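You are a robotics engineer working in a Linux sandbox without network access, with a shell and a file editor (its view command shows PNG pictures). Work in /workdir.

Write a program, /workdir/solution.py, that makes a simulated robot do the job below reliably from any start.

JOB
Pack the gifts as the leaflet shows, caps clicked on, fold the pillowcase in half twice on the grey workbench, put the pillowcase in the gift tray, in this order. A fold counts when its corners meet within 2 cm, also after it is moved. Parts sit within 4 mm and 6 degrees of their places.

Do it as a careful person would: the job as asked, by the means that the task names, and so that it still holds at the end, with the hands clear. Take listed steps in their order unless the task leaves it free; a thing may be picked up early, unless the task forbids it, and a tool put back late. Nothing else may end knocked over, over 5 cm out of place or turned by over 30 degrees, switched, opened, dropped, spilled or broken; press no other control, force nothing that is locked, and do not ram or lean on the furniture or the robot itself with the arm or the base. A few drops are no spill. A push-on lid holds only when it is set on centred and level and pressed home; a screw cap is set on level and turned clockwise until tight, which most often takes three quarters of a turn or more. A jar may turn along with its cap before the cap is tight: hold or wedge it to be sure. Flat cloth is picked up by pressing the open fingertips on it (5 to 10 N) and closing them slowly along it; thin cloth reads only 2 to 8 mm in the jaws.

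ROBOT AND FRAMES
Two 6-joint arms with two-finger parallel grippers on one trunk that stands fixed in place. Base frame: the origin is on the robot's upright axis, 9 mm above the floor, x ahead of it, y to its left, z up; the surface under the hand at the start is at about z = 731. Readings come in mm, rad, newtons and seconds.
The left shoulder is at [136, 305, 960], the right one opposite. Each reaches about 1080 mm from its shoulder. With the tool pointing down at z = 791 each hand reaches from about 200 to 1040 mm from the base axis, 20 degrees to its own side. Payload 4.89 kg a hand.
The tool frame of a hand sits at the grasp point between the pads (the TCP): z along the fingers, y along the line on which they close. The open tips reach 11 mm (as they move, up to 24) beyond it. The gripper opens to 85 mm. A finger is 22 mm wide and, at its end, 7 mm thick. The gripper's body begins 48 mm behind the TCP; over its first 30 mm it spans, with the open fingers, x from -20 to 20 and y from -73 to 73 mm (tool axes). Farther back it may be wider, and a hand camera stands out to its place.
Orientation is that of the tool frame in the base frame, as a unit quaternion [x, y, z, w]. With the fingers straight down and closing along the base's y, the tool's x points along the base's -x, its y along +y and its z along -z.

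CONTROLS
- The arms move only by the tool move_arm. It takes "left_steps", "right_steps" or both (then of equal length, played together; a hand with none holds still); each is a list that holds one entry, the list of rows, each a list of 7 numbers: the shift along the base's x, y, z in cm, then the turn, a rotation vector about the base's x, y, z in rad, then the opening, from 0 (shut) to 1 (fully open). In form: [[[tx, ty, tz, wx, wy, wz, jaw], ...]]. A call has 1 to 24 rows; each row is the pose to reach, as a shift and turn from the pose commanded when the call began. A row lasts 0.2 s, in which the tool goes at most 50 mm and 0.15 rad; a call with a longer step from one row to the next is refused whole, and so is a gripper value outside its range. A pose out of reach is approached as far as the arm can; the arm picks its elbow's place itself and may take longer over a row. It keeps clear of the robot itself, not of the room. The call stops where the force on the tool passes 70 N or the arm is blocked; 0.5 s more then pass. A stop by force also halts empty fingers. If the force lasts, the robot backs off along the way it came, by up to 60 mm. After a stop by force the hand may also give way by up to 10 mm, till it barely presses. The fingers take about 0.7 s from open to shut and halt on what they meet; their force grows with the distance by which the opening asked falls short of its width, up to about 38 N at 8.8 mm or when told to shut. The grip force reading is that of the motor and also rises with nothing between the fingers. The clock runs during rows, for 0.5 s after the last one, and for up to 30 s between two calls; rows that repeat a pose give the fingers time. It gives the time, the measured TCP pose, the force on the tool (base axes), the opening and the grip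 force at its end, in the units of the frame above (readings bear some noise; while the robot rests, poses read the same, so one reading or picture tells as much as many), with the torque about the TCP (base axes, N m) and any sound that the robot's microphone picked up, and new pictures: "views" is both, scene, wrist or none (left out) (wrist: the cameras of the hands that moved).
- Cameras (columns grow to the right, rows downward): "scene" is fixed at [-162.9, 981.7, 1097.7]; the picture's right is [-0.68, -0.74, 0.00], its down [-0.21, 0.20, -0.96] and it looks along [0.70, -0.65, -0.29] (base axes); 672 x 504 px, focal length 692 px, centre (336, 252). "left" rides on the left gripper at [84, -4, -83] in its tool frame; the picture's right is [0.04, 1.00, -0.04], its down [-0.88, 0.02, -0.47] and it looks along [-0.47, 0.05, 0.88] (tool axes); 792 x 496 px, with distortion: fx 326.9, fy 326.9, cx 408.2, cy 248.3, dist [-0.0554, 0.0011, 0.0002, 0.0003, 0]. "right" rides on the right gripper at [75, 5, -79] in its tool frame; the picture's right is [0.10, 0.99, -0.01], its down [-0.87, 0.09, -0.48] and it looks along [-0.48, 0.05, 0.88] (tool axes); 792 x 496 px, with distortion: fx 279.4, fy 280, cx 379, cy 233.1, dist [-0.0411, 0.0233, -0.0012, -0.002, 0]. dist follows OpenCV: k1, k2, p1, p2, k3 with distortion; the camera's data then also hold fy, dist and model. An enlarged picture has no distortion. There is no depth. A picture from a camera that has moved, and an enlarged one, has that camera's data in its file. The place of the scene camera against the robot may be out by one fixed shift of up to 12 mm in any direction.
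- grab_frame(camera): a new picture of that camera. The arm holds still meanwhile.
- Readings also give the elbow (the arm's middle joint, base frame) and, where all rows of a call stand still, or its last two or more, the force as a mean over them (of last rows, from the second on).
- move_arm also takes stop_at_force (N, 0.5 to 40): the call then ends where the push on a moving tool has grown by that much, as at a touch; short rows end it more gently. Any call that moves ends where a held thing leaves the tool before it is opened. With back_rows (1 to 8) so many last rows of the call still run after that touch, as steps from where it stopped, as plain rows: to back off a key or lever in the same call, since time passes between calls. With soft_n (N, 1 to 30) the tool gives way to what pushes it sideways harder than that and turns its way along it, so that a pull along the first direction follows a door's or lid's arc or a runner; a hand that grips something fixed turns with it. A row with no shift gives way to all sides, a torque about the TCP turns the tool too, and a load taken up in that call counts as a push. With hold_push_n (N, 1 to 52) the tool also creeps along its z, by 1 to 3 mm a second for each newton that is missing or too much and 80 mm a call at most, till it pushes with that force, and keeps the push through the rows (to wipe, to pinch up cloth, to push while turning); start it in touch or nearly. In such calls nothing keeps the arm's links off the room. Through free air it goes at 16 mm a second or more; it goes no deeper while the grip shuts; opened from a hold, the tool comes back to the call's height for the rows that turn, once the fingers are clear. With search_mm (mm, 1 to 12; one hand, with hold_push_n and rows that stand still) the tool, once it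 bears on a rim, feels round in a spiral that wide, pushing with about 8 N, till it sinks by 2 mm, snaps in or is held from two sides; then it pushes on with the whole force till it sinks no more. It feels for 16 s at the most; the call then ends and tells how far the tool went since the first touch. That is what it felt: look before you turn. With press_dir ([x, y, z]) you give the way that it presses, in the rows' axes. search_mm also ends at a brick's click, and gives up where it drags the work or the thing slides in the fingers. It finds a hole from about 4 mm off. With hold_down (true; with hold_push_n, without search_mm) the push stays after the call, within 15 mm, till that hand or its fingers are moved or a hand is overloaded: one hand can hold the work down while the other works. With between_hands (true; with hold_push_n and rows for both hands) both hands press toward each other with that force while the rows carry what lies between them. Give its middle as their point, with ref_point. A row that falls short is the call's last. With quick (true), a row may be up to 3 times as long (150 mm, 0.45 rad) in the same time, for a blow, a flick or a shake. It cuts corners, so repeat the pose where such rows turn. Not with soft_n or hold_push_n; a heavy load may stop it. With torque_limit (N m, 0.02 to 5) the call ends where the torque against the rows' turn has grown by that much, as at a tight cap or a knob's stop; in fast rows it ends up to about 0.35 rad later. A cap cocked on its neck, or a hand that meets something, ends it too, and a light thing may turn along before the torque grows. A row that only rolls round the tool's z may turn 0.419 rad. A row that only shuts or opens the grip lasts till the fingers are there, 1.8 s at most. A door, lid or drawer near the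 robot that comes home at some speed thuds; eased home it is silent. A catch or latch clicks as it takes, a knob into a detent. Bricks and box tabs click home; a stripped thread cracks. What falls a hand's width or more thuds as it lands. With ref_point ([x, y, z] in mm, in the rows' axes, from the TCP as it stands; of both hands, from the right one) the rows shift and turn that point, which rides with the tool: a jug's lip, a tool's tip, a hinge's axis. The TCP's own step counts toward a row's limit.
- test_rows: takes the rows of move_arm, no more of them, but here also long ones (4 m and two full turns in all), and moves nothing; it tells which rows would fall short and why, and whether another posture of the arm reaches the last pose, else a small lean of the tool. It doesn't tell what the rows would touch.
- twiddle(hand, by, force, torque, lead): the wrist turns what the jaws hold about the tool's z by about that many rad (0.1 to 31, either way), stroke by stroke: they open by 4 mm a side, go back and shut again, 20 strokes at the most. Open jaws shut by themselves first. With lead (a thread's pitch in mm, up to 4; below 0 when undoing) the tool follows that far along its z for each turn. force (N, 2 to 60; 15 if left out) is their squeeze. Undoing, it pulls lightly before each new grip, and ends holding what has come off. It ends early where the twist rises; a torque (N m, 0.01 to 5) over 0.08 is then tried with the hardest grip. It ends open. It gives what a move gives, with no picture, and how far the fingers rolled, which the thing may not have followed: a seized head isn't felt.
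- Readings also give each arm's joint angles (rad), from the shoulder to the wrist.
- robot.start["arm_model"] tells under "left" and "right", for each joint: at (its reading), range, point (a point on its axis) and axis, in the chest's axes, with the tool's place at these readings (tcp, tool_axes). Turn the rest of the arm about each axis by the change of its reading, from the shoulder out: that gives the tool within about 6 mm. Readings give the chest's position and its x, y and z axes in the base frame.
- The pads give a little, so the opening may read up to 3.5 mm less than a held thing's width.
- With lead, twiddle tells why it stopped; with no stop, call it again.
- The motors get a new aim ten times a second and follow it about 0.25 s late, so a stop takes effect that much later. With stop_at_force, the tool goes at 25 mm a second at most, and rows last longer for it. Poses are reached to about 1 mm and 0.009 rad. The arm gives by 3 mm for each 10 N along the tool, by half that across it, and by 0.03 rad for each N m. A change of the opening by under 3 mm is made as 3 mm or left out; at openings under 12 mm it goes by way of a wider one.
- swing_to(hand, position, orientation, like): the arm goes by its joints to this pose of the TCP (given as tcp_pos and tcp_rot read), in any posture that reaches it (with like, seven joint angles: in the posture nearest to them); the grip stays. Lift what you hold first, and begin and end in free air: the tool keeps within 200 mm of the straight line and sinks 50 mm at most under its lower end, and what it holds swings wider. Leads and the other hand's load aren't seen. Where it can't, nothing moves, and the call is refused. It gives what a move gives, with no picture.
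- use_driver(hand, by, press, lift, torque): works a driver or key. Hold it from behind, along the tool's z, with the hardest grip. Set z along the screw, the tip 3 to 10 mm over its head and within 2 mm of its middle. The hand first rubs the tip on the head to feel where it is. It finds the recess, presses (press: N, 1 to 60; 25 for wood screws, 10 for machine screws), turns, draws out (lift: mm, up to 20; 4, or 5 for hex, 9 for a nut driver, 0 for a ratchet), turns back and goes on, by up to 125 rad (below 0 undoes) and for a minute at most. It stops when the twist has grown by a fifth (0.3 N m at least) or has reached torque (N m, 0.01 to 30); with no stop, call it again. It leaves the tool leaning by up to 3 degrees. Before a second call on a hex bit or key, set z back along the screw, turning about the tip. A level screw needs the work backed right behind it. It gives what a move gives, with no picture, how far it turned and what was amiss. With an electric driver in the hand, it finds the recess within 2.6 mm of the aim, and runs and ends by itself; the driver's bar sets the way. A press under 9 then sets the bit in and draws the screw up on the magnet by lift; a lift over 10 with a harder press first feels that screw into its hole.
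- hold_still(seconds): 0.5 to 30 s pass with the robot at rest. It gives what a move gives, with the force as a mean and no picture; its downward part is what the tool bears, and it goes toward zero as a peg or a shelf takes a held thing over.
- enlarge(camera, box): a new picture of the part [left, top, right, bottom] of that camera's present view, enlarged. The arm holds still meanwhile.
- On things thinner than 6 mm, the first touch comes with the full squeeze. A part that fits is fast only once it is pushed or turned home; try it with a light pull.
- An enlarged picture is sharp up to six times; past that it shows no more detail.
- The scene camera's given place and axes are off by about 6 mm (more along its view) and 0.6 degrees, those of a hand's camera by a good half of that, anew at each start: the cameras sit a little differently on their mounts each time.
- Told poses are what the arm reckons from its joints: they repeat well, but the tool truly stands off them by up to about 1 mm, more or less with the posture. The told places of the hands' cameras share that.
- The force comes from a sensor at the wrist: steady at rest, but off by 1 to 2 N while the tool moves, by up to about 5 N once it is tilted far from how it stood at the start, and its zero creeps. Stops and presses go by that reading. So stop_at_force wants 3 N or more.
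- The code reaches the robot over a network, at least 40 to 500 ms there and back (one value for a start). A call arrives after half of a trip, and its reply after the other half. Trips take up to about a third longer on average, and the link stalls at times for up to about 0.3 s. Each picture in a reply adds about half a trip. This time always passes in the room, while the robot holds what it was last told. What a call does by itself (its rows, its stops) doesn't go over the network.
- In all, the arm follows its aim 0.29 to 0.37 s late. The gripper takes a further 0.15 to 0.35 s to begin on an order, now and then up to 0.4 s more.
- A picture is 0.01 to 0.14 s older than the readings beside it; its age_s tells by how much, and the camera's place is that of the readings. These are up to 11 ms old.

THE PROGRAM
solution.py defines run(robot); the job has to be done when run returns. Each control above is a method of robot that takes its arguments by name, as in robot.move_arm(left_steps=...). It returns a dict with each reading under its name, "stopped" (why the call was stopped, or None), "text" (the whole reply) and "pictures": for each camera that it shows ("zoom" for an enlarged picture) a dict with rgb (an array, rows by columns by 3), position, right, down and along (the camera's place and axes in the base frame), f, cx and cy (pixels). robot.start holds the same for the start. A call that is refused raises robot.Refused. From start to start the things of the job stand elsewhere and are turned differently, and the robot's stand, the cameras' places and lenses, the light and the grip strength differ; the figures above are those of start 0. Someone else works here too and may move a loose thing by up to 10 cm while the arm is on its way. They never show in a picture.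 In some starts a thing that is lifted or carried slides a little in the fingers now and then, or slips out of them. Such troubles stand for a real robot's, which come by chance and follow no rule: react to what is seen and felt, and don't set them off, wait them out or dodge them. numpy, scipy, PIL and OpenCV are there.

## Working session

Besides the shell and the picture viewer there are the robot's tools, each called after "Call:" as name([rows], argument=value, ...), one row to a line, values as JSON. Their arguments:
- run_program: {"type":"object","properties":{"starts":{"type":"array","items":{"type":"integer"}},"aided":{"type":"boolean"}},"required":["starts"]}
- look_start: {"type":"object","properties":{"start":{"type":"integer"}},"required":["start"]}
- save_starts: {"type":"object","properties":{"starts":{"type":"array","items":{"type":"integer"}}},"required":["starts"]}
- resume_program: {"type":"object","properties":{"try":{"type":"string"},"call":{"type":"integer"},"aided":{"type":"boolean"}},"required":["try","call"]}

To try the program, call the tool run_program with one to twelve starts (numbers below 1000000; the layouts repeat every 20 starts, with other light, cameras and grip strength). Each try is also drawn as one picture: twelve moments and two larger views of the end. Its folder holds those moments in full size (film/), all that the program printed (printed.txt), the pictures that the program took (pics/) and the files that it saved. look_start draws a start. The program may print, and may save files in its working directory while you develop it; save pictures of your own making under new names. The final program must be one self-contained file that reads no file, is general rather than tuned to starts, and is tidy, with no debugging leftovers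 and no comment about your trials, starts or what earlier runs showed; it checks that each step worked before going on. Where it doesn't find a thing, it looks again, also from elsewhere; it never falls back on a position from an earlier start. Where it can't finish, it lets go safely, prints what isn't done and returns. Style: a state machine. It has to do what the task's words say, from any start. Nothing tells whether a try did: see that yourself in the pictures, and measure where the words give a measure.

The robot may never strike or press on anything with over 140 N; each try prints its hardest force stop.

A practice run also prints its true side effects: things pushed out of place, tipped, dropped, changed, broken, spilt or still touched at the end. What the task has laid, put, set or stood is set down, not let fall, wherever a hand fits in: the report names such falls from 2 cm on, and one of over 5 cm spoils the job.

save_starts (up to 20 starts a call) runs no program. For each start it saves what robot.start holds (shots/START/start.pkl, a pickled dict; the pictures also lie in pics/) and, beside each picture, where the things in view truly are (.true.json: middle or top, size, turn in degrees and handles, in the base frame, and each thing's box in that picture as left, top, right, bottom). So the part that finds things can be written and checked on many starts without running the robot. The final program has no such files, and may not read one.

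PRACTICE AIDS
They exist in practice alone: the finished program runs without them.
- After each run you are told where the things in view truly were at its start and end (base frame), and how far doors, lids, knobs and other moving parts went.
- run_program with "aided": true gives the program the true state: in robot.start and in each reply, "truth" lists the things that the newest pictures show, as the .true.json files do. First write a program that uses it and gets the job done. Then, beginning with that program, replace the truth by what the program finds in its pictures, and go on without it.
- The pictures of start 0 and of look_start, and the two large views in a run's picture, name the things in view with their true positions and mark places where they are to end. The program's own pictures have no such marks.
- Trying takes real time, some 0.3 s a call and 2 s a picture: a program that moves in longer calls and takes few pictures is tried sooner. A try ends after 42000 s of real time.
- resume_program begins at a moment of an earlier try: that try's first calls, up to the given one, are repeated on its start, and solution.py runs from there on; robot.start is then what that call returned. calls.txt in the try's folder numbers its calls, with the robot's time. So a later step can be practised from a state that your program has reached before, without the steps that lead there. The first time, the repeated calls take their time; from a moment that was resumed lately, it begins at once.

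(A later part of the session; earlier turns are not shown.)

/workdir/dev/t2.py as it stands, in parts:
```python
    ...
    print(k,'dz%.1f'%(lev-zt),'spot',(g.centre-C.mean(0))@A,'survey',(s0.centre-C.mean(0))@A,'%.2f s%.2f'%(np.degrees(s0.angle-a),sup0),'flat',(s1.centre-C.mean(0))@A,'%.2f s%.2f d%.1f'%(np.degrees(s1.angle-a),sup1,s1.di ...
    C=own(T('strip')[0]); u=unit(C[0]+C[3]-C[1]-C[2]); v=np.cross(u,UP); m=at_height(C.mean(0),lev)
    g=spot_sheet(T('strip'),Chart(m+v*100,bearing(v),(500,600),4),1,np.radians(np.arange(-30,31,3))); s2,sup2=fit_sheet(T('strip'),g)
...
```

```bash
cd /workdir && cat src/d_grip.py src/f_pack.py
```

```text
# ---------------------------------------------------------------- planning grips

# The fingers lie at `slant` to the part's axis, and their tips pass its point at `height` by `reach`.
Grip = namedtuple("Grip", "slant height reach")
Hold = namedtuple("Hold", "score pose")
Transfer = namedtuple("Transfer", "score hand take put target")
CRUISE = 175.0                  # at this height an empty hand passes over all the gifts
ROOMY = 14.0                    # more clearance than this is no better


def hand_boxes(opening):
    """Boxes (low corner, high corner) round one half of the hand and its camera, in the tool frame."""
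    inner, tip = opening / 2, tip_reach(opening)
    return np.array([((-11, inner, tip - 38), (11, inner + 8, tip)),
                     ((-15, inner, tip - 60), (15, inner + 24, tip - 32)),
                     ((-20, -10, -78), (20, max(inner + 31, 64), -48)),
                     ((-42, -10, -290), (42, 45, -72)),
                     ((30, -10, -125), (112, 35, -56))])


class Surroundings:
    """What a hand has to keep clear of, as a cloud of points."""

    def __init__(self, bench, tray, parts):
        self.level = tray.centre[2]
        insert = [tray.point(along, left, INSERT_TOP - 6) for along in range(90, 165, 12) for left in range(-108, 109, 12)]
        leaflet = [tray.point(TRAY_LENGTH / 2 + 45 + up / 3, left, up) for up in range(0, 300, 30) for left in range(-250, 640, 30)]
        self.low = np.concatenate([tray.rim(36)[0], insert, bench.board[::3] - UP * 6, *(part.surface() for part in parts)])
        self.points = np.r_[self.low, leaflet]

    def clearance(self, pose):
        points = self.points[np.linalg.norm(self.points - pose.pos, axis=1) < 330]
        local = pose.rot.inv().apply(np.r_[points, [pose.pos - UP * 330]] - pose.pos)
        local[:, 1] = abs(local[:, 1])
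        boxes = hand_boxes(pose.jaw)
        out = np.maximum(boxes[:, :1] - local, local - boxes[:, 1:])
        gap = np.min(np.linalg.norm(np.maximum(out, 0), axis=-1) + np.minimum(out.max(-1), 0))
        x, y, z = pose.rot.inv().apply(-UP)
        lowest = pose.pos[2] - (boxes * (x, abs(y), z)).max(1).sum(1).max()
        return min(gap, lowest - self.level + 8)

    def wrist_clearance(self, posture):
        starts, ends, radii = (column[2:5] for column in posture.links)
        points = self.points[::3]
        lowest = np.min(np.minimum(starts[:, 2], ends[:, 2]) - radii)
        return min(capsule_gap((starts, ends, radii), (points, points, 0.0)), lowest - self.level)

    def highest_between(self, start, end, width=110.0):
        """The height of the tallest thing near the way from one place to another."""
        way, offsets = (end - start)[:2], (self.low - start)[:, :2]
        share = np.clip(offsets @ way / max(way @ way, 1.0), 0, 1)
        near = np.linalg.norm(offsets - share[:, None] * way, axis=1) < width
        return self.low[near, 2].max(initial=self.level + BOARD)


def grip_poses(part, grip, jaw):
    """The poses from which a hand can hold a part with this grip."""
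    across = unit(np.cross(part.axis, UP)) if np.sin(part.tilt) > 0.01 else heading(0)
    for spin in np.linspace(0, 2 * np.pi, 24 if abs(part.axis[2]) > 0.7 else 2, endpoint=False):
        y = Rotation.from_rotvec(part.axis * spin).apply(across)
        z = Rotation.from_rotvec(y * grip.slant).apply(-part.axis)
        if z[2] < -0.4:
            yield Step(part.at(grip.height) + z * (grip.reach - tip_reach(2 * part.radius)),
                       Rotation.from_matrix(np.c_[np.cross(y, z), y, z]), jaw)


def way_back(pose, part, gap):
    """The shift along the fingers that takes their tips to a gap above a part."""
    down = pose.rot.apply(UP)
    return down * ((part.highest + gap + 11 * np.hypot(*down[:2]) - pose.pos[2]) / down[2] - TIP)


def grip_from_above(part, sunk=0.0):
    """A grip along the axis, as deep as the palm allows; the tips stay clear of a hole that is `sunk` deep."""
    return Grip(0.0, max(part.height - 62, sunk + 4), 0.0)


def grip_aslant(part, slant):
    """A grip whose tips stay off the bench, or off cloth on it, both with the part lying and with it on end."""
    height, cos, sin = 0.42 * part.height, abs(np.cos(slant)), abs(np.sin(slant))
    lying, on_end = (part.radius - 4.5 - 11 * cos) / sin, (height - 2.5 - 11 * sin) / cos if cos > 0.1 else np.inf
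    return Grip(slant, height, min(12.0, lying, on_end))


class Planner:
    """Chooses hands, grips and places for the gifts and caps."""

    def __init__(self, rig, bench, tray, parts):
        self.rig, self.bench = rig, bench
        self.around = Surroundings(bench, tray, parts)

    def rest(self, hand):
        """Where an idle hand waits."""
        return Step(np.array([380.0, 540.0 if hand == "left" else -540.0, self.around.level + 300]), pointing_down(0), FULL_OPEN)

    def reach(self, hand, pose):
        """The margin that the arm has at a pose, with the other hand at rest."""
        margin = self.rig.margin({**{idle: self.rest(idle) for idle in HANDS}, hand: pose}, gap=60)
        return margin if margin < 0 else min(margin, self.around.wrist_clearance(self.rig.arms[hand].posture(*pose[:2])) - 10)

    def hold(self, hand, part, grip, gapes=(22, 12), near=None):
        """The roomiest way for a hand to take or leave a part, of equals the least turned from `near`; bad ones score below 0."""
        best = Hold(-np.inf, None)
        for gape in gapes:
            for pose in grip_poses(part, grip, 2 * part.radius + gape):
                cost = (pose.rot * (near or self.rig.aim[hand]).rot.inv()).magnitude() / 2 + (gapes[0] - gape) / 5
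                raised = pose._replace(pos=at_height(pose.pos, self.around.level + CRUISE + 30))
                if ROOMY - cost > best.score and self.rig.spare_reach(hand, raised) > 0:
                    score = min(self.around.clearance(pose), ROOMY) - cost
                    if score > best.score and (reach := min(self.reach(hand, pose), self.reach(hand, raised))) > 0:
                        best = max(best, Hold(min(score, reach / 2), pose), key=lambda hold: hold.score)
        return best

    def transfer(self, part, grips, targets, gapes=(22, 12)):
        """The best way to bring a part to one of the targets, each of which comes with a score of its own."""
        best = Transfer(-np.inf, None, None, None, None)
        for hand, grip in itertools.product(HANDS, grips):
            take = self.hold(hand, part, grip)
            for merit, target in targets:
                if min(take.score, merit) > best.score + 1:
                    put = self.hold(hand, target, grip, gapes, take.pose)
                    if min(take.score, merit, put.score) > best.score + 1:
                        best = Transfer(min(take.score, merit, put.score), hand, take.pose, put.pose, target)
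        return best

    def bare_spots(self, room, count):
        """Bare places of the bench, some way apart; the roomier and the nearer to both arms, the earlier."""
        points = self.bench.chart.points()[::2, ::2].reshape(-1, 3)
        bare = self.bench.bare_round(points)
        points, bare = points[bare > room], bare[bare > room]
        points[:, 2] = self.around.level
        bare = np.minimum(bare, cKDTree(self.around.points[:, :2]).query(points[:, :2])[0])
        far = np.array([np.linalg.norm((points - arm.base)[:, :2], axis=1) for arm in self.rig.arms.values()])
        inside = np.array([self.bench.inside(point) for point in points])
        merit = np.minimum(bare - room, 20) - np.maximum(far - 780, 0).sum(0) / 5 + np.minimum(inside, 200) / 3
        spots = []
        usable = (bare > room) & (inside > 90)
        for point in points[usable][np.argsort(-merit[usable])]:
            if all(level_distance(point, spot) > 70 for spot in spots):
                spots.append(point)
            if len(spots) == count:
                break
        return spots

    def seating(self, part, seat):
        """Straight from where the part stands to its seat."""
        sunk = (INSERT_TOP - TRAY_FLOOR) * part.scale if part.kind in GIFTS else 0.0
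        return self.transfer(part, [grip_from_above(part, sunk)], [(ROOMY, seat)], (8,))

    def raising(self, part, targets):
        """Takes a lying part aslant and stands it up."""
        return self.transfer(part, [grip_aslant(part, slant) for slant in np.radians([45, -45, 35, -35, 55, -55])], targets)

    def next_move(self, part, seat):
        """The transfer that brings a part to its seat, or else a stage nearer to it."""
        if part.tilt < 0.1 and (direct := self.seating(part, seat)).score > 4:
            return direct
        stands = [part.resting(spot) for spot in self.bare_spots(part.radius + 8, 8)]
        stands = [(max(self.seating(stand, seat).score, 3), stand) for stand in stands]
        if part.standing:
            return self.transfer(part, [grip_from_above(part)], [(score, stand) for score, stand in stands if score > 4])
        if (raising := self.raising(part, stands)).score > 2:
            return raising
        beds = [part.resting(spot, heading(angle)) for spot in self.bare_spots(part.height / 2 + 12, 6)
                for angle in np.arange(8) * np.pi / 4]
        slants = np.radians([90, -90] if part.tilt < 0.75 * np.pi else [135, -135, 145, -145])
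        return self.transfer(part, [grip_aslant(part, slant) for slant in slants],
                             [(self.raising(bed, stands).score, bed) for bed in beds])

    def putting_away(self, hand, held):
        """Stands a part that a hand already holds (given in its tool frame) on a bare place."""
        grip = Grip(np.arctan2(held.axis[0], -held.axis[2]), -held.at(0) @ held.axis, tip_reach(2 * held.radius))
        stands = [held.resting(spot) for spot in self.bare_spots(held.radius + 8, 8)]
        holds = [(self.hold(hand, stand, grip), stand) for stand in stands]
        if not any(hold.pose for hold, _ in holds):
            raise Trouble(f"there is no room to set the {held.kind.name} down")
        hold, stand = max(holds, key=lambda pair: pair[0].score)
        return Transfer(hold.score, hand, None, hold.pose, stand)

    def lookouts(self, hand, point, turns, distance=300.0):
        """Poses from which a hand sees a point from these sides, counted from the way its arm reaches out."""
        for turn in turns:
            yaw = bearing(point - self.rig.arms[hand].base) + turn
            poses = (viewpoint(point, yaw - turn * less, pitch, distance) for less, pitch in ((0, 0.3), (0.3, 0.3), (0.5, 0.5), (0.7, 0.7)))
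            yield from itertools.islice((pose for pose in poses if self.reach(hand, pose) > 10 and self.around.clearance(pose) > 25), 1)


# ---------------------------------------------------------------- the state machine

class State(Enum):
    SURVEY = auto()
    FIND_TRAY = auto()
    CHOOSE_PART = auto()
    SEARCH_PARTS = auto()
    FIND_PART = auto()
    TAKE_PART = auto()
    SET_DOWN = auto()
    SEAT_PART = auto()
    PRESS_CAP = auto()
    CHECK_PART = auto()
    RECOVER_PART = auto()
    FIND_CLOTH = auto()
    DONE = auto()
    GIVEN_UP = auto()


WORKPLACE = Chart((640, 0, 740), 0, (960, 1700), 4)
SURVEY_POSES = ((430, 300, 1100, 0, -0.25), (560, 480, 1080, -1.57, 0.1), (420, 330, 980, 0, 0.1), (580, 260, 1080, 1.57, -0.45))
CAPPED = {LID: (JAR, 36.0), CAP: (MIST, 83.0)}          # what each cap closes, and how far above its foot
ENTRY = {OIL: 19.0, JAR: 19.0, MIST: 19.0, LID: 9.0, CAP: 21.0}          # how far a part sinks from the rim to its seat


class Packing:
    """The states that find the gifts and their caps and pack them."""

    def __init__(self, robot):
        self.rig = Rig(robot)
        self.eyes = Eyes(self.rig)
        self.bench = self.tray = None
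        self.tray_in_doubt = False
        self.slots = {}             # the hole of each gift
        self.parts = {}             # each part as it was last seen
        self.packed = set()
        self.clicked = set()
        self.kind = self.transfer = self.held = None

    @property
    def level(self):
        return self.tray.centre[2]

    def others(self, kind):
        return [part for part in self.parts.values() if part.kind is not kind]

    def planner(self, without=None):
        return Planner(self.rig, self.bench, self.tray, self.others(without))

    def nearest_hand(self, point):
        return min(HANDS, key=lambda hand: level_distance(point, self.rig.arms[hand].base))

    def go(self, hand, pose):
        """Takes an empty hand to a pose, once the other one is out of the way."""
        for idle in set(HANDS) - {hand}:
            rest = self.planner().rest(idle)
            if np.linalg.norm(self.rig.aim[idle].pos - rest.pos) > 20:
                self.rig.travel({idle: rest}, self.level + CRUISE)
        self.rig.travel({hand: pose}, self.level + CRUISE)

    def look_round(self, point, radius=None, distance=300.0, turns=(-1.3, 0.0, 1.3)):
        """Pictures of a point from several sides: whole ones, and enlarged ones if a radius is given."""
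        hand = self.nearest_hand(point)
        whole, close = [], []
        for pose in self.planner().lookouts(hand, point, turns, distance):
            self.go(hand, pose)
            whole.append(self.eyes.look(hand))
            if radius:
                close.append(self.eyes.closeup(hand, point, radius))
        return (whole, close) if len(whole) > 1 else ([], [])

    def look_over_bench(self):
        views = []
        for x, y, z, yaw, pitch in SURVEY_POSES:
            self.rig.travel({hand: Step(np.array([x, side * y, z], float), pointing_down(side * yaw, pitch), FULL_OPEN)
                             for hand, side in zip(HANDS, (1, -1))}, 960)
            views += [self.eyes.look(hand) for hand in HANDS]
        return views

    def spot_parts(self, views, kinds):
        for kind in kinds:
            self.parts.pop(kind, None)
        for kind in sorted(kinds, key=(MIST, JAR, OIL, LID, CAP).index):
            part, score = spot_part(views, Part(kind, self.tray.scale, np.zeros(3), UP), self.bench.chart, self.bench,
                                    [self.tray, *self.parts.values()])
            if score > 0:
                self.parts[kind] = part

    def seat(self, kind):
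        """A part as it is to sit in the tray."""
        gift, height = CAPPED.get(kind, (kind, 0.0))
        return Part(kind, self.tray.scale, None, UP).resting(self.tray.point(HOLE_ROW, self.slots[gift] * HOLE_PITCH, TRAY_FLOOR + height))

    def survey(self):
        """Calibrates the cameras, and finds the bench, the tray and roughly the parts."""
        views = self.look_over_bench()
        cameras = list(self.eyes.cameras.values())
        calibrate(views, cameras, WORKPLACE)
        for camera in cameras:
            balance([view for view in views if view.camera is camera], camera, Chart((720, 0, 740), 0, (440, 1000), 8))
        self.bench = Bench(views, WORKPLACE)
        self.tray, _ = fit_tray(views, spot_tray(views, WORKPLACE))
        near, close = self.look_round(self.tray.point(HOLE_ROW, 0, INSERT_TOP), 105, 340)
        if len(self.bench.board):
            views += self.look_round(np.median(self.bench.board, axis=0), distance=360)[0]
        calibrate(views + near, cameras, WORKPLACE)
        self.tray, self.slots = read_holes(close, fit_tray(near, self.tray)[0])
        self.bench = Bench(views + near, WORKPLACE.raised(self.level - WORKPLACE.centre[2]))
        self.spot_parts(views, GIFTS + CAPS)
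        return State.CHOOSE_PART

    def place_tray(self, tray):
        self.tray = tray
        self.parts.update({kind: self.seat(kind) for kind in self.packed})

    def find_tray(self):
        """Sees whether the tray still stands where it did, and finds it anew if not."""
        known = np.array([10, 10, 0.001, 10, 0.001])
        tray, support = fit_tray(self.look_round(self.tray.point(40, 0, 0), distance=380)[0], self.tray,
                                 [self.parts[kind] for kind in self.packed], known)
        if support < 0.35:
            views = self.look_over_bench()
            self.place_tray(fit_tray(views, spot_tray(views, self.bench.chart)._replace(scale=tray.scale), (), known)[0])
            self.bench = Bench(views, self.bench.chart)
            return State.FIND_TRAY
        self.place_tray(tray)
        self.tray_in_doubt = False
        return State.CHOOSE_PART

    def choose_part(self):
        """The leaflet's order: the three gifts, then the two caps."""
        self.kind = next((kind for kind in GIFTS + CAPS if kind not in self.packed), None)
        if self.kind is None:
            return State.FIND_CLOTH
        return State.FIND_PART if self.kind in self.parts else State.SEARCH_PARTS

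    def search_parts(self):
        self.spot_parts(self.look_over_bench(), set(GIFTS + CAPS) - self.packed)
        return State.CHOOSE_PART

    def find_part(self):
        """Looks closely where the part was last seen, and round about if it is not there."""
        last = self.parts[self.kind]
        whole, close = self.look_round(last.middle, last.height / 2 + 40)
        if not whole:
            return State.SEARCH_PARTS
        others, place = [self.tray, *self.others(self.kind)], at_height(last.middle, self.level)
        part, score = spot_part(close, last, Chart(place, 0, (130, 130), 2.5), self.bench, others, thorough=True)
        if score < 0.5 or level_distance(part.middle, last.middle) > 35:
            self.parts[self.kind], score = spot_part(whole, last, Chart(place, 0, (330, 330), 3), self.bench, others, thorough=True)
            if score < 0.35 or level_distance(self.parts[self.kind].middle, last.middle) < 10:
                return State.SEARCH_PARTS
            return State.FIND_PART
        if self.kind in CAPS:
            part = right_way_up(close, part)
        self.parts[self.kind] = part._replace(axis=UP) if part.tilt < 0.07 else part
        return State.TAKE_PART

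    def take_part(self):
        """Makes sure from above that the part is still there, grips it and lifts it."""
        rig, part = self.rig, self.parts[self.kind]
        planner = self.planner(self.kind)
        score, hand, take, put, target = transfer = planner.next_move(part, self.seat(self.kind))
        if score < -3:
            raise Trouble(f"no hand fits round the {self.kind.name}")
        self.transfer = transfer
        back = way_back(take, part, 10)
        self.go(hand, take._replace(pos=take.pos + back))
        views = [self.eyes.closeup(hand, part.middle, part.height / 2 + 30)]
        seen, support = confirm_part(views, part, [self.tray, *self.others(self.kind)])
        if support < 0.4:
            return State.FIND_PART
        take = take._replace(pos=take.pos + seen.middle - part.middle)
        rig.move(hand, take.pos + back)
        if rig.move(hand, take.pos, stride=5, stop_at_force=5):
            if np.linalg.norm(rig.measured(hand).pos - take.pos) > 4:
                raise Trouble(f"the fingers met something on their way to the {self.kind.name}")
            rig.shift([hand], UP * 1.5)
        rig.move(hand, jaw=0.0)
        if not -5 < rig.opening(hand) - 2 * part.radius < 3:
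            rig.move(hand, jaw=take.jaw)
            raise Trouble(f"the {self.kind.name} is not squarely in the jaws")
        grasp = rig.measured(hand)
        self.held = seen.moved(grasp, TOOL)
        self.held = self.held._replace(middle=self.held.middle * (1, 0, 1), axis=unit(self.held.axis * (1, 0, 1)))
        rig.shift([hand], UP * (planner.around.highest_between(grasp.pos, put.pos) + 25 - seen.lowest))
        return State.SEAT_PART if self.tray.covers(target.middle) else State.SET_DOWN

    def carry(self, pose):
        """Takes the held part to a pose at its present height, and makes sure that it is still in the jaws."""
        hand = self.transfer.hand
        self.rig.travel({hand: pose._replace(jaw=0.0)}, self.rig.aim[hand].pos[2], stride=25)
        if self.rig.opening(hand) < 5:
            raise Slipped(f"the {self.kind.name} slipped out of the fingers")

    def release(self, jaw):
        """Opens the jaws and draws them off the part."""
        hand = self.transfer.hand
        pose = self.rig.measured(hand)
        self.parts[self.kind], self.held = self.held.moved(TOOL, pose), None
        self.rig.move(hand, jaw=jaw)
        self.rig.shift([hand], way_back(pose, self.parts[self.kind], 25), stride=25)

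    def set_down(self):
        """Sets the part down on the bench, where the next grip can take it."""
        _, hand, _, put, target = self.transfer
        self.carry(put._replace(pos=put.pos + UP * 22))
        if not self.rig.move(hand, put.pos - UP * 25, stride=2, stop_at_force=4):
            raise Trouble(f"the {self.kind.name} did not reach the bench")
        self.release(put.jaw)
        self.parts[self.kind] = target
        if self.tray_in_doubt:
            return State.FIND_TRAY
        return State.TAKE_PART if put.rot.apply(UP)[2] < -0.99 and target.standing else State.FIND_PART

    def see_seat(self, hand):
        """Corrects the tray's place by a close look at the held part's hole, or at the gift that it closes."""
        mark = self.tray.hole(self.slots[self.kind], self.kind) if self.kind in GIFTS else self.seat(CAPPED[self.kind][0])
        seen, support = confirm_part([self.eyes.closeup(hand, mark.at(0.7 * mark.height), mark.radius + 25)], mark,
                                     [self.tray, self.held.moved(TOOL, self.rig.measured(hand)),
                                      *(self.parts[kind] for kind in self.packed - {mark.kind})])
        if support < 0.45:
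            self.tray_in_doubt = True
            raise Trouble(f"the seat of the {self.kind.name} is not where it was")
        self.place_tray(self.tray._replace(centre=at_height(self.tray.centre + seen.middle - mark.middle, self.level)))

    def see_held(self, hand):
        """Sees how the part sits between the fingers."""
        pose = self.rig.measured(hand)
        part = self.held.moved(TOOL, pose)
        part, support = fit_held(self.eyes.closeup(hand, part.middle, part.height / 2 + 20), part, pose)
        if support > 0.35:
            self.held = part.moved(pose, TOOL)

    def seat_part(self):
        """Lowers a gift into its hole, or a cap on to its gift."""
        rig, (_, hand, _, put, _) = self.rig, self.transfer
        above = put._replace(pos=at_height(put.pos, rig.aim[hand].pos[2]))
        aside = above._replace(pos=above.pos - put.rot.apply([40, 0, 0]))
        self.carry(aside if rig.margin({hand: aside}) > 5 else above)
        self.see_seat(hand)
        self.see_held(hand)
        seat, entry = self.seat(self.kind), ENTRY[self.kind] * self.tray.scale
        rot = put.rot * Rotation.align_vectors(UP, -self.held.axis)[0] if self.held.tilt < np.pi - 0.05 else put.rot
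        home = seat.at(0) - rot.apply(self.held.at(0))
        self.carry(Step(home + UP * (entry + 10), rot, 0.0))
        rig.sounds.clear()
        rig.move(hand, home - UP * 8, stride=2, stop_at_force=5)
        if rig.measured(hand).pos[2] - home[2] > 0.7 * entry:
            rig.play({hand: [rig.aim[hand]] * 4}, hold_push_n=9, search_mm=4)
        if rig.measured(hand).pos[2] - home[2] > 0.75 * entry:
            self.tray_in_doubt = True
            raise Trouble(f"the {self.kind.name} does not go home")
        if self.kind in CAPS:
            rig.play({hand: [rig.aim[hand]] * 5}, hold_push_n=12)
        self.release(put.jaw)
        return State.PRESS_CAP if self.kind in CAPS else State.CHECK_PART

    def press_cap(self):
        """Presses on the middle of the cap with the shut fingertips till it clicks."""
        rig, (_, hand, _, put, _) = self.rig, self.transfer
        cap = self.parts[self.kind]
        top = cap.at(cap.height) + UP * TIP
        rig.travel({hand: Step(top + UP * 15, put.rot, 0.0)}, rig.aim[hand].pos[2])
        rig.move(hand, top - UP * 15, stride=3, stop_at_force=5)
        for push in (25, 40, 52):
            rig.play({hand: [rig.aim[hand]] * 7}, hold_push_n=push)
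            if any("snap" in sound or "click" in sound for sound in rig.sounds):
                self.clicked.add(self.kind)
                break
        rig.shift([hand], UP * 80, stride=20)
        return State.CHECK_PART

    def check_part(self):
        """Sees whether the part sits level and fully down in its place; a cap must also have clicked."""
        seat = self.seat(self.kind)
        _, close = self.look_round(seat.middle, seat.height / 2 + 30, turns=(-1.0, 0.6))
        hiding = [self.tray, *(self.parts[kind] for kind in self.packed if level_distance(self.parts[kind].middle, seat.middle) > 5)]
        part, support = fit_part(close, confirm_part(close, seat, hiding)[0], hiding)
        self.parts[self.kind] = part
        if support < 0.45:
            return State.FIND_PART
        if part.tilt > 0.1 or part.middle[2] - seat.middle[2] > 3.5 or self.kind in set(CAPS) - self.clicked:
            return State.TAKE_PART
        self.packed.add(self.kind)
        self.place_tray(self.tray._replace(centre=at_height(self.tray.centre + part.middle - seat.middle, self.level)))
        return State.CHOOSE_PART

    def recover_part(self):
        """Lifts the hand clear. A part that it still holds is stood on the bench; a lost one is looked for below it."""
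        if self.transfer is None:
            return State.CHOOSE_PART if self.slots else State.SURVEY
        rig, hand = self.rig, self.transfer.hand
        rig.move(hand, at_height(rig.aim[hand].pos, max(rig.aim[hand].pos[2], self.level + CRUISE + 30)), stride=20)
        if self.held and rig.opening(hand) < 5:
            self.parts[self.kind], self.held = self.held.resting(at_height(rig.aim[hand].pos, self.level)), None
        if not self.held:
            return State.CHOOSE_PART
        self.transfer = self.planner(self.kind).putting_away(hand, self.held)
        return State.SET_DOWN
```

```bash
cd /workdir && cat dev/h_base.py dev/h_lab.py dev/h_k8.py dev/h_pack.py dev/pk.py dev/reach2.py cl.sh sum.py
```

```text
# ---- dev harness
import time
np.set_printoptions(precision=1, suppress=True, linewidth=170)
def log(*a):
    open('log.txt','a').write(' '.join(str(x) for x in a)+'\n')
class Watchdog(BaseException): pass
LIMIT=3000
class Spy:
    """wraps the robot: logs every call and keeps the truth"""
    def __init__(s,robot):
        s._r=robot; s.start=robot.start; s.Refused=robot.Refused; s.truth={}; s.n=0; s.t0=time.time(); s._take(robot.start); s.sc=robot.start['pictures'].get('scene')
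    def _take(s,r):
        for t in r.get('truth') or []: s.truth[t['name']+('_top' if 'top' in t else '')]=t
    def __getattr__(s,name):
        f=getattr(s._r,name)
        def call(**kw):
            if time.time()-s.t0>LIMIT or s.n>1500: log('CL WATCHDOG'); raise Watchdog()
            r=f(**kw); s.n+=1; s.last=r; s._take(r)
            hs=[h for h in HANDS if h+'_steps' in kw or kw.get('hand')==h] or (HANDS if name=='hold_still' else [])
            if 'left_tcp_pos' in r:
                opt={k:v for k,v in kw.items() if not k.endswith('_steps')}
                extra={k:v for k,v in r.items() if not k.startswith(('left_tcp','right_tcp','left_con','right_con','left_wr','right_wr','left_op','right_op','left_gr','right_gr','left_jo','right_jo','left_el','right_el','left_mean','right_mean','left joints','right joints','chest','stopped')) and k not in('text','pictures','truth','time_s','stopped','arm_model')}
                log(f"  [{s.n}] t={r['time_s']} real={time.time()-s.t0:.0f}",opt or '',*[f"{h[0]}:{r[h+'_tcp_pos']} F{r[h+'_contact_force']} T{r[h+'_wrist_torque']} o{r[h+'_opening']} g{r[h+'_gripper_force']}" for h in hs],(r['stopped'] or '')[11:90],extra or '')
            return r
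        return call
    def scene_zoom(s,p,half):
        if s.sc is None: s.sc=s.grab_frame(camera='scene')['pictures']['scene']
        c=s.sc; d=np.array(p)-c['position']; z=d@c['along']
        u=c['cx']+c['f']*(d@c['right'])/z; v=c['cy']+c['f']*(d@c['down'])/z; k=half*c['f']/z
        return s.enlarge(camera='scene',box=[int(b) for b in (max(0,u-k),max(0,v-k*.75),min(671,u+k),min(503,v+k*.75))])
    def corners(s): return np.array(s.truth['pillowcase']['own_corners'])
    def rep(s,tag,o,angle,at=None,half=160,cam=None):
        if cam: s.grab_frame(camera=cam)
        else: s.scene_zoom(o if at is None else at,half)
        t=heading(angle); C=s.corners(); v=np.cross(UP,t); T=s.truth['pillowcase']
        D=np.linalg.norm(C[:,None]-C[None],axis=2)
        log('CL',tag,' '.join('(%d %d %d)'%(round((c-o)@t),round((c-o)@v),round(c[2]-o[2])) for c in C),'top',round(T['top_z']-o[2]),'open',T['lies_open'],'d03 %d d12 %d max %d'%(D[0,3],D[1,2],D.max()))

import pickle,traceback,os
def ticket():
    for k in range(99):
        try: os.mkdir('/tmp/ticket/%d'%k); return k
        except FileExistsError: pass
class Lab(Packing):
    def __init__(s,robot):
        s.spy=Spy(robot); super().__init__(s.spy); s.D=[]; s.tag='survey'; view=s.eyes.view
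        def keep(hand,p):
            m=s.rig.measured(hand); q=dict(p); q['jpg']=cv2.imencode('.jpg',q.pop('rgb'),[1,97,cv2.IMWRITE_JPEG_SAMPLING_FACTOR,cv2.IMWRITE_JPEG_SAMPLING_FACTOR_444])[1]
            s.D.append(dict(tag=s.tag,n=s.spy.n,hand=hand,pic=q,tcp=m.pos,rot=m.rot.as_quat(),jaw=m.jaw,truth=dict(s.spy.truth),zoom=p.get('dist') is None,tray=s.tray and tuple(s.tray),t=getattr(s,'t',None)))
            return view(hand,p)
        s.eyes.view=keep
    def spot_parts(s,*a): pass
    def save(s): pickle.dump(dict(D=s.D,truth=s.spy.truth,cams={h:(c.mount,c.cast) for h,c in s.eyes.cameras.items()}),open('pack.pkl','wb'))
    def shot(s,tag,hands=HANDS):
        s.tag=tag; return [s.eyes.look(h) for h in hands]
    def uv(s):
        C=s.spy.corners(); return (C-C[3])@np.array([-heading(s.t)*getattr(s,'flip',1),heading(s.t+np.pi/2),UP]).T
    def gap(s):
        C=s.spy.corners(); return np.linalg.norm(C[:,None]-C[None],axis=2).max()
    def rep(s,tag):
        T=s.spy.truth['pillowcase']; Q=s.uv()
        log('CL',tag,' '.join('%d,%d'%(round(q[0]),round(q[1])) for q in Q[:3]),'z%d'%round(np.ptp(Q[:,2])),'h%d'%round(T['top_z']-s.zt),'a%d'%round(100*T['lies_open']),'G%d'%round(s.gap()))
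    def fold1(s,pics=True):
        spy,rig=s.spy,s.rig
        s.zt=zt=spy.truth['grey workbench_top']['top'][2]; C=spy.corners(); c=at_height(C.mean(0),zt); s.a=bearing(C[2]+C[3]-C[0]-C[1])
        plan,m=first_fold_plan(rig,c,s.a,403,302)
        rig.travel({h:Step(np.array([380.0,540.0 if h=='left' else -540.0,zt+300]),pointing_down(0),85) for h in HANDS},zt+250)
        if pics: rig.travel(plan.pinch.poses(c+UP*220,plan.start.angle,85),zt+250); s.shot('flat')
        rig.travel(plan.pinch.poses(c+UP*100,plan.start.angle,48),zt+100)
        if pics: s.shot('flatlow')
        sure_gather(s,plan.pinch,plan.start,48,8,1); drape_cloth(rig,plan); s.shot('strip0',['right'])
    def strip_line(s,off):
        C=s.spy.corners(); A,B=(C[0]+C[3])/2,(C[1]+C[2])/2
        if A[0]>B[0]: A,B=B,A
        s.t=bearing(A-B); return at_height((A+B)/2,s.zt)+heading(s.t)*off,s.t
    def fold2(s,off,F=14,n=4,a0=23,b0=152,w=75,pics=True,end=None,drape=None):
        rig,zt=s.rig,s.zt; mid,t=s.strip_line(off)
        plan=second_fold_plan(mid,t,206.5); P=Pinch({'right':(-a0,1),'left':(-b0,-1)}); plan=plan._replace(pinch=P,end=end or plan.end,drape=drape or plan.drape)
        if pics: rig.travel(P.poses(mid+UP*170,t,85),zt+100); s.shot('strip')
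        rig.travel(P.poses(mid+UP*100,t,w),zt+100)
        gather(rig,P,plan.start,w,F,n)
        rig.play(P.paths([(mid+UP*55,t)]),stride=15); s.shot('pleat',HANDS if pics else ['right'])
        C=s.spy.corners()-mid; v=heading(t+np.pi/2); L=(C[0]+C[3]-C[1]-C[2])@v/2; D=C.sum(0)@heading(t)/2
        log('CL pleat L%.0f D%.0f j%.0f/%.0f g%.0f/%.0f'%(L,D,*[rig.opening(h) for h in P.hands],*[rig.reading[h+'_gripper_force'] for h in P.hands])); s.t=plan.end.angle
        rig.play(P.paths(hang_frames(plan.start,plan.end,plan.drape)),stride=25)
        rig.play(P.paths(lay_frames(plan.end,plan.drape)),stride=25)
        rig.play(P.paths(leave_frames(plan.end,plan.drape,28,25*np.sign(plan.drape.run),LOOK_HEIGHT)))
        s.shot('folded0',['right'])
        pass
    def see(s,tag,yaw=None,pitch=.35,dist=230):
        c=s.spy.corners().mean(0); s.tag=tag
        s.rig.travel({'right':viewpoint(c,s.t+np.pi/2 if yaw is None else yaw,pitch,dist)},s.zt+60)
        s.eyes.closeup('right',c,45); tag in('out','diag') or s.rep(tag)
    def touch(s,p,yaw,by,F,back=0):
        rig=s.rig; st=Step(p+UP*(TIP+8),pointing_down(yaw),0.)
        rig.travel({'right':st},p[2]+TIP+50); n=max(2,int(np.linalg.norm(by)/4))
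        rig.play({'right':[st]*4+[st._replace(pos=st.pos+by*k/n) for k in range(1,n+1)]},hold_push_n=F)
        rig.shift(['right'],UP*40,stride=15)
    def correct(s,prim,level,yaw):
        Q=s.uv()[:,:2]; C=s.spy.corners(); ax=np.array([-heading(s.t),heading(s.t+np.pi/2)]); o=at_height(C[3],level)
        k=int(np.ptp(Q[:,1])>np.ptp(Q[:,0])); half=(7,11)[k]; i=Q[:,k].argmax()
        if prim=='fence':
            p=np.zeros(2); p[k]=Q[i,k]+half+5; p[1-k]=Q[i,1-k]-(8,4)[k]
            s.touch(o+p@ax,yaw,-ax[k]*(5+np.ptp(Q[:,k])),4)
        else:
            p=np.zeros(2); p[k]=max(Q[i,k]-8,Q[i,k]-np.ptp(Q[:,k])/2)+half; p[1-k]=Q[i,1-k]-(6,3)[k]
            s.touch(o+p@ax,yaw,(Q[Q[:,k].argmin()]-Q[i])@ax*.8,4)
        return prim+'uv'[k]
def true_tray(s):
    tr=s.spy.truth['gift tray_top']; ta=np.radians(tr['yaw']); ta=s.a+wrap(4*(ta-s.a))/4; sc=tr['size'][1]/247
    return Tray(at_height(tr['top'],s.zt)+heading(ta)*39*sc,ta,sc)
def true_edge(s,y=0):
    b=s.spy.truth['grey workbench_top']; N=np.radians(b['yaw'])-np.pi/2; e=np.array(b['top'])+heading(N)*b['size'][1]/2; l=heading(N-np.pi/2)
    return Line(e+l*(y-e[1])/l[1],N)
def peek(s,tag):
    s.shot(tag,['right']); s.rep(tag)
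def outline(s,line):
    H=np.array(s.spy.truth['pillowcase']['corners'])-line.point; H=H@np.array([heading(line.angle),heading(line.angle+np.pi/2),UP]).T
    return '['+' '.join('%d,%d,%d'%tuple(h) for h in H[np.argsort(-H[:,0])[:3]])+']'
def sure_gather(s,P,line,w,F,n):
    for k in range(3):
        gather(s.rig,P,line,w,F,n)
        if min(s.rig.opening(h) for h in P.hands)>1: return
        log('CL miss'); s.rig.shift(P.hands,UP*5,w); s.rig.shift(P.hands,UP*40); line=line._replace(point=line.point+heading(line.angle)*1.5)
def regrip(s,P,pin,F,w,tilt=.05,pics=False):
    rig,N=s.rig,pin.angle; out=heading(N)
    def fr(j,z): return (pin.point+out*j/2+UP*(z+tip_reach(w)-TIP),N,j,tilt)
    rig.travel(P.poses(*fr(w,100)),s.zt+100)
    a=fr(w,36); rig.play(P.paths([(a[0]-out*3,)+a[1:]]),stride=25); rig.play(P.paths([fr(w,12)]),stride=8)
    st=P.poses(*fr(w,12))
    def rows(j0,j1,n,wait): return {h:[rig.aim[h]]*wait+[Step(rig.aim[h].pos+out*(j-j0)/2,rig.aim[h].rot,j) for j in np.linspace(j0,j1,n+1)[1:]] for h in P.hands}
    try:
        if pics:
            rig.play(rows(w,30,10,5),hold_push_n=F); s.shot('mid',['right']); R=rows(30,10,6,1)
        else: R=rows(w,10,16,5)
        rig.play({h:r+[r[-1]._replace(jaw=0)] for h,r in R.items()},hold_push_n=F)
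    except Slipped: log('CL sl'); rig.shift(P.hands,UP*0,0)
    rig.shift(P.hands,UP*(4+.4*F))
    s.shot('grip',['right']); s.rep('j%.0f/%.0f'%tuple(rig.opening(h) for h in P.hands))
    return pin.point+out*5
def carry(s,P,p,N,E,tilt=.5,H=185,run=95,tag='tray'):
    rig=s.rig; out=heading(N); o=heading(E.angle)
    beg=E.point-o*run+UP*H; top=p+UP*H-out*90; tn=wrap(E.angle-N)
    rig.play(P.paths([(p+UP*50-out*15,N,0,.2),(p+UP*100-out*50,N,0,.3)]+[(top+(beg-top)*k,N+tn*k,0,.5) for k in np.linspace(0,1,5)]),stride=25); s.t+=tn
    low=E.point+UP*15; beg=at_height(beg,E.point[2]+110)
    fr=[(beg+(low-beg)*k,E.angle,0,.5+(tilt-.5)*k) for k in np.linspace(0,1,16)]
    rig.play(P.paths(fr[:13]),stride=25); rig.play(P.paths(fr[13:]),stride=8,stop_at_force=10)
    rig.play(P.paths(leave_frames(E,Drape(0,0,0,tilt,tilt),28,10 if tag=='tray' else 25,170)))
    s.shot(tag,['right']); s.rep(tag)
def shear(s,tag):
    s.shot(tag,['right']); C=s.spy.corners(); u=unit(C[0]+C[3]-C[1]-C[2]); v=np.cross(UP,u)
    log('CL',tag,'%d,%d %d,%d'%tuple(round(x) for x in((C[0]-C[3])@u,(C[0]-C[3])@v,(C[1]-C[2])@u,(C[1]-C[2])@v)))
def fold1(s,dl,drift):
    spy,rig=s.spy,s.rig
    s.zt=zt=spy.truth['grey workbench_top']['top'][2]; C=spy.corners(); c=at_height(C.mean(0),zt); s.a=bearing(C[2]+C[3]-C[0]-C[1])
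    plan,m=first_fold_plan(rig,c,s.a,403,302); plan=plan._replace(start=Line(c,plan.start.angle+dl)); P=plan.pinch
    rig.travel({h:Step(np.array([380.0,540.0 if h=='left' else -540.0,zt+300]),pointing_down(0),85) for h in HANDS},zt+250)
    rig.travel(P.poses(c+UP*100,plan.start.angle,48),zt+250)
    sure_gather(s,P,plan.start,48,8,1)
    rig.play(P.paths(hang_frames(plan.start,plan.end,plan.drape)),stride=25)
    F=lay_frames(plan.end,plan.drape); side=heading(plan.end.angle+np.pi/2)
    F=[(f[0]+side*drift*max(0,k-10)/6,)+f[1:] for k,f in enumerate(F)]
    rig.play(P.paths(F),stride=25); shear(s,'dn')
    rig.play(P.paths(leave_frames(plan.end._replace(point=plan.end.point+side*drift),plan.drape,28,25,LOOK_HEIGHT))); shear(s,'strip0')
def run(robot):
    s=Lab(robot); rig=s.rig; i=ticket()
    dl,drift=[(-.012,0),(-.025,0),(-.04,0),(0,25),(0,-25),(0,0)][i%6]; L,F=[(78,4),(85,4),(78,7)][i//4]
    log('CL',dl,drift,L,F)
    try:
        c0=s.spy.corners().mean(0); fold1(s,dl,drift); e=true_edge(s,0); l=heading(e.angle-np.pi/2); out=heading(e.angle)
        P=Pinch({'right':(-22,1),'left':(-165,-1)}); d0=(c0-e.point)@l
        e=e._replace(point=e.point+l*(d0-97)-out*100)
        s.fold2(-2,pics=False,end=e); s.rep('f2')
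        def pin():
            C=s.spy.corners(); return Line(e.point+out*(((C[2]+C[3])/2-e.point)@out+L),e.angle)
        for k in range(1):
            p=regrip(s,P,pin(),F,min(85,165-L)); carry(s,P,p,e.angle,Line(p,e.angle),.35,150,165,'re')
        p=regrip(s,P,pin(),F,min(85,165-L)); tr=true_tray(s)
        carry(s,P,p,e.angle,Line(tr.point(-163,0,TRAY_FLOOR)+heading(tr.angle)*70-heading(tr.angle+np.pi/2)*min(97,107*tr.scale-10),tr.angle+np.pi),.35,165,247*tr.scale-105); log('CL s%.2f'%tr.scale)
        s.spy.scene_zoom(tr.point(-40,0,0),170)
    except Exception as e: log('CL EXC',repr(e)[:150],traceback.extract_tb(e.__traceback__)[1].lineno)
    finally: s.save()

import pickle,traceback
class Dev(Packing):
    def find_cloth(self): return State.DONE
def run(robot):
    spy=Spy(robot); job=Dev(spy); D=[]; cur=['',None]
    view=job.eyes.view
    def keep(hand,p):
        m=job.rig.measured(hand); q=dict(p); q['jpg']=cv2.imencode('.jpg',q.pop('rgb'),[1,97,cv2.IMWRITE_JPEG_SAMPLING_FACTOR,cv2.IMWRITE_JPEG_SAMPLING_FACTOR_444])[1]
        D.append(dict(tag=cur[0],kind=job.kind and job.kind.name,n=spy.n,hand=hand,pic=q,tcp=m.pos,rot=m.rot.as_quat(),jaw=m.jaw,truth=dict(spy.truth),zoom=p.get('dist') is None,
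                      tray=job.tray and tuple(job.tray),parts={k.name:(v.middle,v.axis) for k,v in job.parts.items()},held=job.held and (job.held.middle,job.held.axis)))
        return view(hand,p)
    job.eyes.view=keep
    def err(p):
        t=spy.truth.get(p.kind.name)
        if p.height<1: return 'hole'
        return '%s e%s t%.0f/%s'%(p.kind.name,p.middle-t['centre'],np.degrees(p.tilt),t['tilt']) if t else '%s at %s tilt %.0f'%(p.kind.name,p.middle,np.degrees(p.tilt))
    def watch(name,show):
        f=globals()[name]
        def g(*a,**k):
            t=time.time(); r=f(*a,**k); log('TR  ',name[:4],show(r)); return r
        globals()[name]=g
    for n in ('spot_part','confirm_part','fit_held'): watch(n,lambda r:(err(r[0]) if r[0] else 'none')+' sc %.2f'%r[1])
    def trayerr(r):
        t=spy.truth.get('gift tray')
        return '%s %.1f %.3f sup %.2f'%(r[0].centre-at_height(t['centre'],t['foot_top_z'][0]),np.degrees(r[0].angle)-90-t['yaw'],r[0].scale-t['size'][1]/335,r[1]) if t else '%s sup %.2f'%r
    state=State.SURVEY; count=0
    try:
        while state not in (State.DONE,State.GIVEN_UP) and count<70:
            count+=1; cur[0]=state.name; log('TR',state.name,job.kind and job.kind.name,'n',spy.n)
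            try:
                new=getattr(job,state.name.lower())()
                if state is State.TAKE_PART: log('TR   plan %.1f'%job.transfer.score,job.transfer.hand,job.transfer.target.middle)
                if state is State.CHECK_PART: log('TR   ->',new.name,err(job.parts[job.kind]),len(job.clicked))
                if state is State.SURVEY: log('TR   tray',trayerr((job.tray,0)))
                if state is State.FIND_PART and job.kind in CAPS and new is State.TAKE_PART: log('TR   axis',job.parts[job.kind].axis)
                state=new
            except Trouble as e:
                log('TR TROUBLE',e); state=State.RECOVER_PART
    except Exception: log('TR EXC',traceback.format_exc())
    finally:
        import resource; log('RSS',resource.getrusage(0).ru_maxrss//1024,'cpu',time.process_time())
        pickle.dump(dict(D=D,truth=spy.truth,cams={h:(c.mount,c.cast) for h,c in job.eyes.cameras.items()}),open('pack.pkl','wb'))
import pickle,glob,numpy as np,cv2,sys
sys.path.insert(0,'/workdir')
from mont import mont
np.set_printoptions(precision=1, suppress=True, linewidth=170)
for _f in sorted(glob.glob('/workdir/src/[a-z]_*.py')): exec(compile(open(_f).read(),_f,'exec'))
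KINDS={k.name:k for k in GIFTS+CAPS}
def loadrun(pat,sel=lambda x:True):
    d=pickle.load(open(sorted(glob.glob(f'/workdir/runs/{pat}/pack.pkl'))[-1],'rb')); cams={h:Camera() for h in HANDS}; V=[]
    for h,(m,c) in d['cams'].items(): cams[h].mount,cams[h].cast=m,c
    for x in d['D']:
        if sel(x):
            p=dict(x['pic']); p['rgb']=cv2.imdecode(p['jpg'],1)
            v=View(p,Step(x['tcp'],Rotation.from_quat(x['rot']),x['jaw']),cams[x['hand']]); v.x=x; V.append(v)
    return d,V
def draw(v,pts,img=None,col=(0,255,0)):
    img=v.rgb[...,::-1].copy() if img is None else img
    for q in v.project(pts): cv2.circle(img,tuple((q*16).astype(int)),24,col,-1,cv2.LINE_AA,4)
    return img
def sheet(imgs,cols,scale,out='v/a.jpg'):
    h,w=max(i.shape[0] for i in imgs),max(i.shape[1] for i in imgs); rows=-(-len(imgs)//cols); S=np.zeros((rows*h,cols*w,3),np.uint8)
    for k,i in enumerate(imgs): S[k//cols*h:k//cols*h+i.shape[0],k%cols*w:k%cols*w+i.shape[1]]=i
    cv2.imwrite('/workdir/'+out,cv2.resize(S,None,fx=scale,fy=scale,interpolation=cv2.INTER_AREA),[1,90])
import pickle,json,glob,sys
src=''.join(open(f).read() for f in sorted(glob.glob('/workdir/src/[a-z]_*.py'))); exec(src)
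np.set_printoptions(precision=0,suppress=True,linewidth=200)
class R: pass
def load(k):
    r=R(); r.start=pickle.load(open(f'/workdir/shots/{k}/start.pkl','rb')); T={}
    for f in glob.glob(f'/workdir/shots/{k}/pics/*.true.json'):
        d=json.load(open(f)); d=d if isinstance(d,list) else d.get('things') or list(d.values())[0]
        for t in d: T[t['name']+('_top' if 'top' in t else '')]=t
    return Rig(r),T
LAY={0:(688,191,14),1:(638,-65,0),2:(519,-63,-7),3:(558,-12,0),4:(576,43,1),5:(643,-9,-8),6:(600,-94,-11),7:(695,-99,-9),8:(612,130,3),9:(689,-140,-14),10:(609,-26,-8),11:(686,133,13),12:(602,-167,-14),13:(614,148,14),14:(692,160,14),15:(627,47,-6),16:(607,-11,-10),17:(603,79,8),18:(545,12,1),19:(576,67,5)}
r=R(); r.start=pickle.load(open('/workdir/shots/0/start.pkl','rb')); rig=Rig(r)
if __name__=='__main__':
  for splay in (0,.25,.45):
    P=Pinch({'right':(-30,1),'left':(-155,-1)},splay); print('splay',splay)
    rows={}
    for k,(x,y,a) in LAY.items():
        a=np.radians(a); c=np.array([x,y,735.]); A,L=heading(a),heading(a+np.pi/2); N=a+np.pi
        tr=c-A*17-L*368
        def m(fr):
            p=P.poses(*fr); return [rig.spare_reach(h,p[h]) for h in p]+[min(rig.arm_gap(p),99)]
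        for tl in (.3,.5):
            rows.setdefault(f'end{tl}',[]).append(min(m((tr-L*97-A*55+UP*18,N,0,tl))))
            rows.setdefault(f'beg{tl}',[]).append(min(m((tr-L*97+A*35+UP*180,N,0,tl))))
        for tl in (.5,.7):
            b=max((min(m((c-A*240+L*(d-97)-UP*10,N,0,tl))),d) for d in range(-100,121,20))
            rows.setdefault(f'edge{tl}',[]).append(b[0]); rows.setdefault(f'  d{tl}',[]).append(b[1])
    for n,v in rows.items(): print('%-8s'%n,' '.join('%4d'%q for q in v))
#!/bin/bash
cd /workdir; for d in runs/$1_start*; do echo "${d##*start}: $(grep -h '^CL' $d/log.txt | sed 's/^CL //' | tr '\n' '|')"; done
import sys,glob,re
import numpy as np
for d in sorted(glob.glob(f'/workdir/runs/{sys.argv[1]}*')):
    L=[l[3:].rstrip() for l in open(d+'/log.txt') if l.startswith('TR')]
    out=[]; st=''
    for l in L:
        for a in ('lavender ',' bottle','sleep balm ','pillow ','white spray ','balm '): l=l.replace(a,'')
        l=re.sub(' +',' ',l)
        if l.startswith(('TROUBLE','EXC')): out.append(f'[{st}: {l[8:60]}]')
        elif l[0]!=' ':
            st=l
            if l.startswith(('SEARCH','FIND_TRAY','GIVE')): out.append(l)
        elif l.startswith(' tray'): out.append(l[:-9])
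        elif l.startswith(' ->') and 'CHOOSE' not in l: out.append(l)
        elif l.startswith(' plan') and float(l.split()[1])<4: out.append(f'({st}{l[:11]})')
        elif m:=re.search(r'e\[(.*)\] t(\d+)/(\d+) sc (.*)',l):
            e=np.array(m[1].split(),float); dt=abs(int(m[2])-int(m[3])); dt=min(dt,abs(180-int(m[2])-int(m[3]))) if re.search('lid|cap',l) else dt
            if np.hypot(*e[:2])>2.5 or abs(e[2])>3.5 or dt>5 or float(m[4])<(0.45 if st.startswith('SURVEY') or 'fit_' in l else 0.58): out.append(f'({st.split()[0]} n{st.split()[-1]}{l})')
        elif 'hole' in l and float(l.split()[-1])<0.7 or 'none' in l: out.append(f'({st}{l})')
    print(d[-9:],'last:',st,*out)
```

```bash
cd /workdir && sed -i 's/v=np.cross(u,UP); m=at_height(C.mean(0),lev)/v=np.cross(UP,u); m=at_height(C.mean(0),lev)/' dev/t2.py && PYTHONPATH=dev python3 dev/t2.py
```

```text
Traceback (most recent call last):
  File "/workdir/dev/t2.py", line 1, in <module>
    from pk import *
  File "/workdir/dev/pk.py", line 1, in <module>
    import pickle,glob,numpy as np,cv2,sys
ModuleNotFoundError: No module named 'cv2'
```

```bash
cd /workdir && echo $PYTHONPATH; python3 dev/t2.py
```

```text
0 dz-2.0 spot [ 6.5 -3.2] survey [ 8.5 -2.6] -0.27 s0.44 flat [ 4.6 -3.7] -0.83 s0.54 d6.3 | strip [-0.6 -6.3] 2.34 s0.64 d11.5 [306. 198. 314. 201.] | f2 [ 131. -215.  139.   -0.  -20.    6.  -17. -202.] s0.73 d8.7 0.6s
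1 dz-1.0 spot [ 8.3 -1.8] survey [ 6.1 -0.3] -0.13 s0.49 flat [ 4.6 -1.4] -0.54 s0.52 d4.8 | strip [-0.8 -5.1] 2.18 s0.64 d11.4 [305. 201. 316. 200.] | f2 [ 137. -211.  138.    2.  -33.    5.  -17. -204.] s0.71 d15.5 0.6s
2 dz-1.0 spot [ 4.2 -4.7] survey [ 5.5 -0.2] -0.08 s0.44 flat [ 4.1 -2.2] -0.54 s0.50 d5.7 | strip [-1.3 -5.5] 2.63 s0.63 d12.6 [307. 201. 315. 201.] | f2 [ 129. -220.  143.   -1.  -17.    5.  -16. -201.] s0.75 d9.0 0.6s
3 dz0.0 spot [ 4.6 -3.2] survey [ 5.8 -1.7] -0.27 s0.48 flat [ 5.3 -1.3] -0.34 s0.53 d5.0 | strip [-1.3 -6.7] 1.86 s0.63 d7.9 [305. 201. 314. 199.] | f2 [ 132. -217.  142.   -1.  -15.    9.  -18. -200.] s0.80 d8.3 0.6s
4 dz-0.3 spot [ 6.3 -2.2] survey [ 7.8 -4. ] -0.02 s0.48 flat [4.4 1. ] -0.26 s0.51 d5.0 | strip [ 0.2 -5. ] 2.80 s0.68 d13.2 [304. 201. 310. 203.] | f2 [ 146. -214.  141.   10.  -22.    1.   10. -213.] s0.75 d16.3 0.6s
5 dz-2.6 spot [ 8.2 -5.2] survey [ 7.2 -0.6] -0.13 s0.39 flat [ 4.5 -2.9] -0.36 s0.51 d4.2 | strip [-1.8 -6.7] 2.07 s0.60 d14.0 [307. 198. 316. 206.] | f2 [ 139. -199.  144.   11.  -20.   -1.   -0. -195.] s0.90 d8.9 0.6s
6 dz-1.2 spot [ 5.7 -0.3] survey [ 6.9 -0.9] -0.17 s0.39 flat [ 5.7 -2.5] 0.32 s0.45 d7.6 | strip [-0.1 -7.4] 2.21 s0.59 d11.4 [307. 195. 314. 203.] | f2 [ 131. -211.  146.    4.   -1.    4.  -22. -192.] s0.60 d7.9 0.6s
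7 dz-1.2 spot [ 7.3 -3.7] survey [7.  1.2] -0.68 s0.47 flat [4.7 0.1] -0.69 s0.49 d4.3 | strip [-0.6 -6.2] 2.22 s0.60 d13.9 [306. 200. 314. 203.] | f2 [ 153. -218.  144.   11.  -18.    1.    7. -215.] s0.78 d14.2 0.6s
8 dz-1.5 spot [ 6.8 -5.7] survey [ 5.7 -3.7] -0.40 s0.50 flat [ 5.3 -2.7] -0.60 s0.56 d5.0 | strip [-1.2 -4.9] 2.17 s0.67 d9.4 [303. 199. 313. 199.] | f2 [ 129. -216.  141.   -2.  -14.    8.  -15. -201.] s0.64 d10.9 0.6s
9 dz0.2 spot [ 5.5 -3.1] survey [ 7.  -0.8] -0.21 s0.49 flat [ 4.9 -0.2] -0.21 s0.52 d5.6 | strip [-1.1 -5.1] 2.11 s0.57 d12.9 [305. 200. 311. 206.] | f2 [ 152. -211.  144.   12.  -22.   -3.    4. -211.] s0.88 d11.0 0.6s
```

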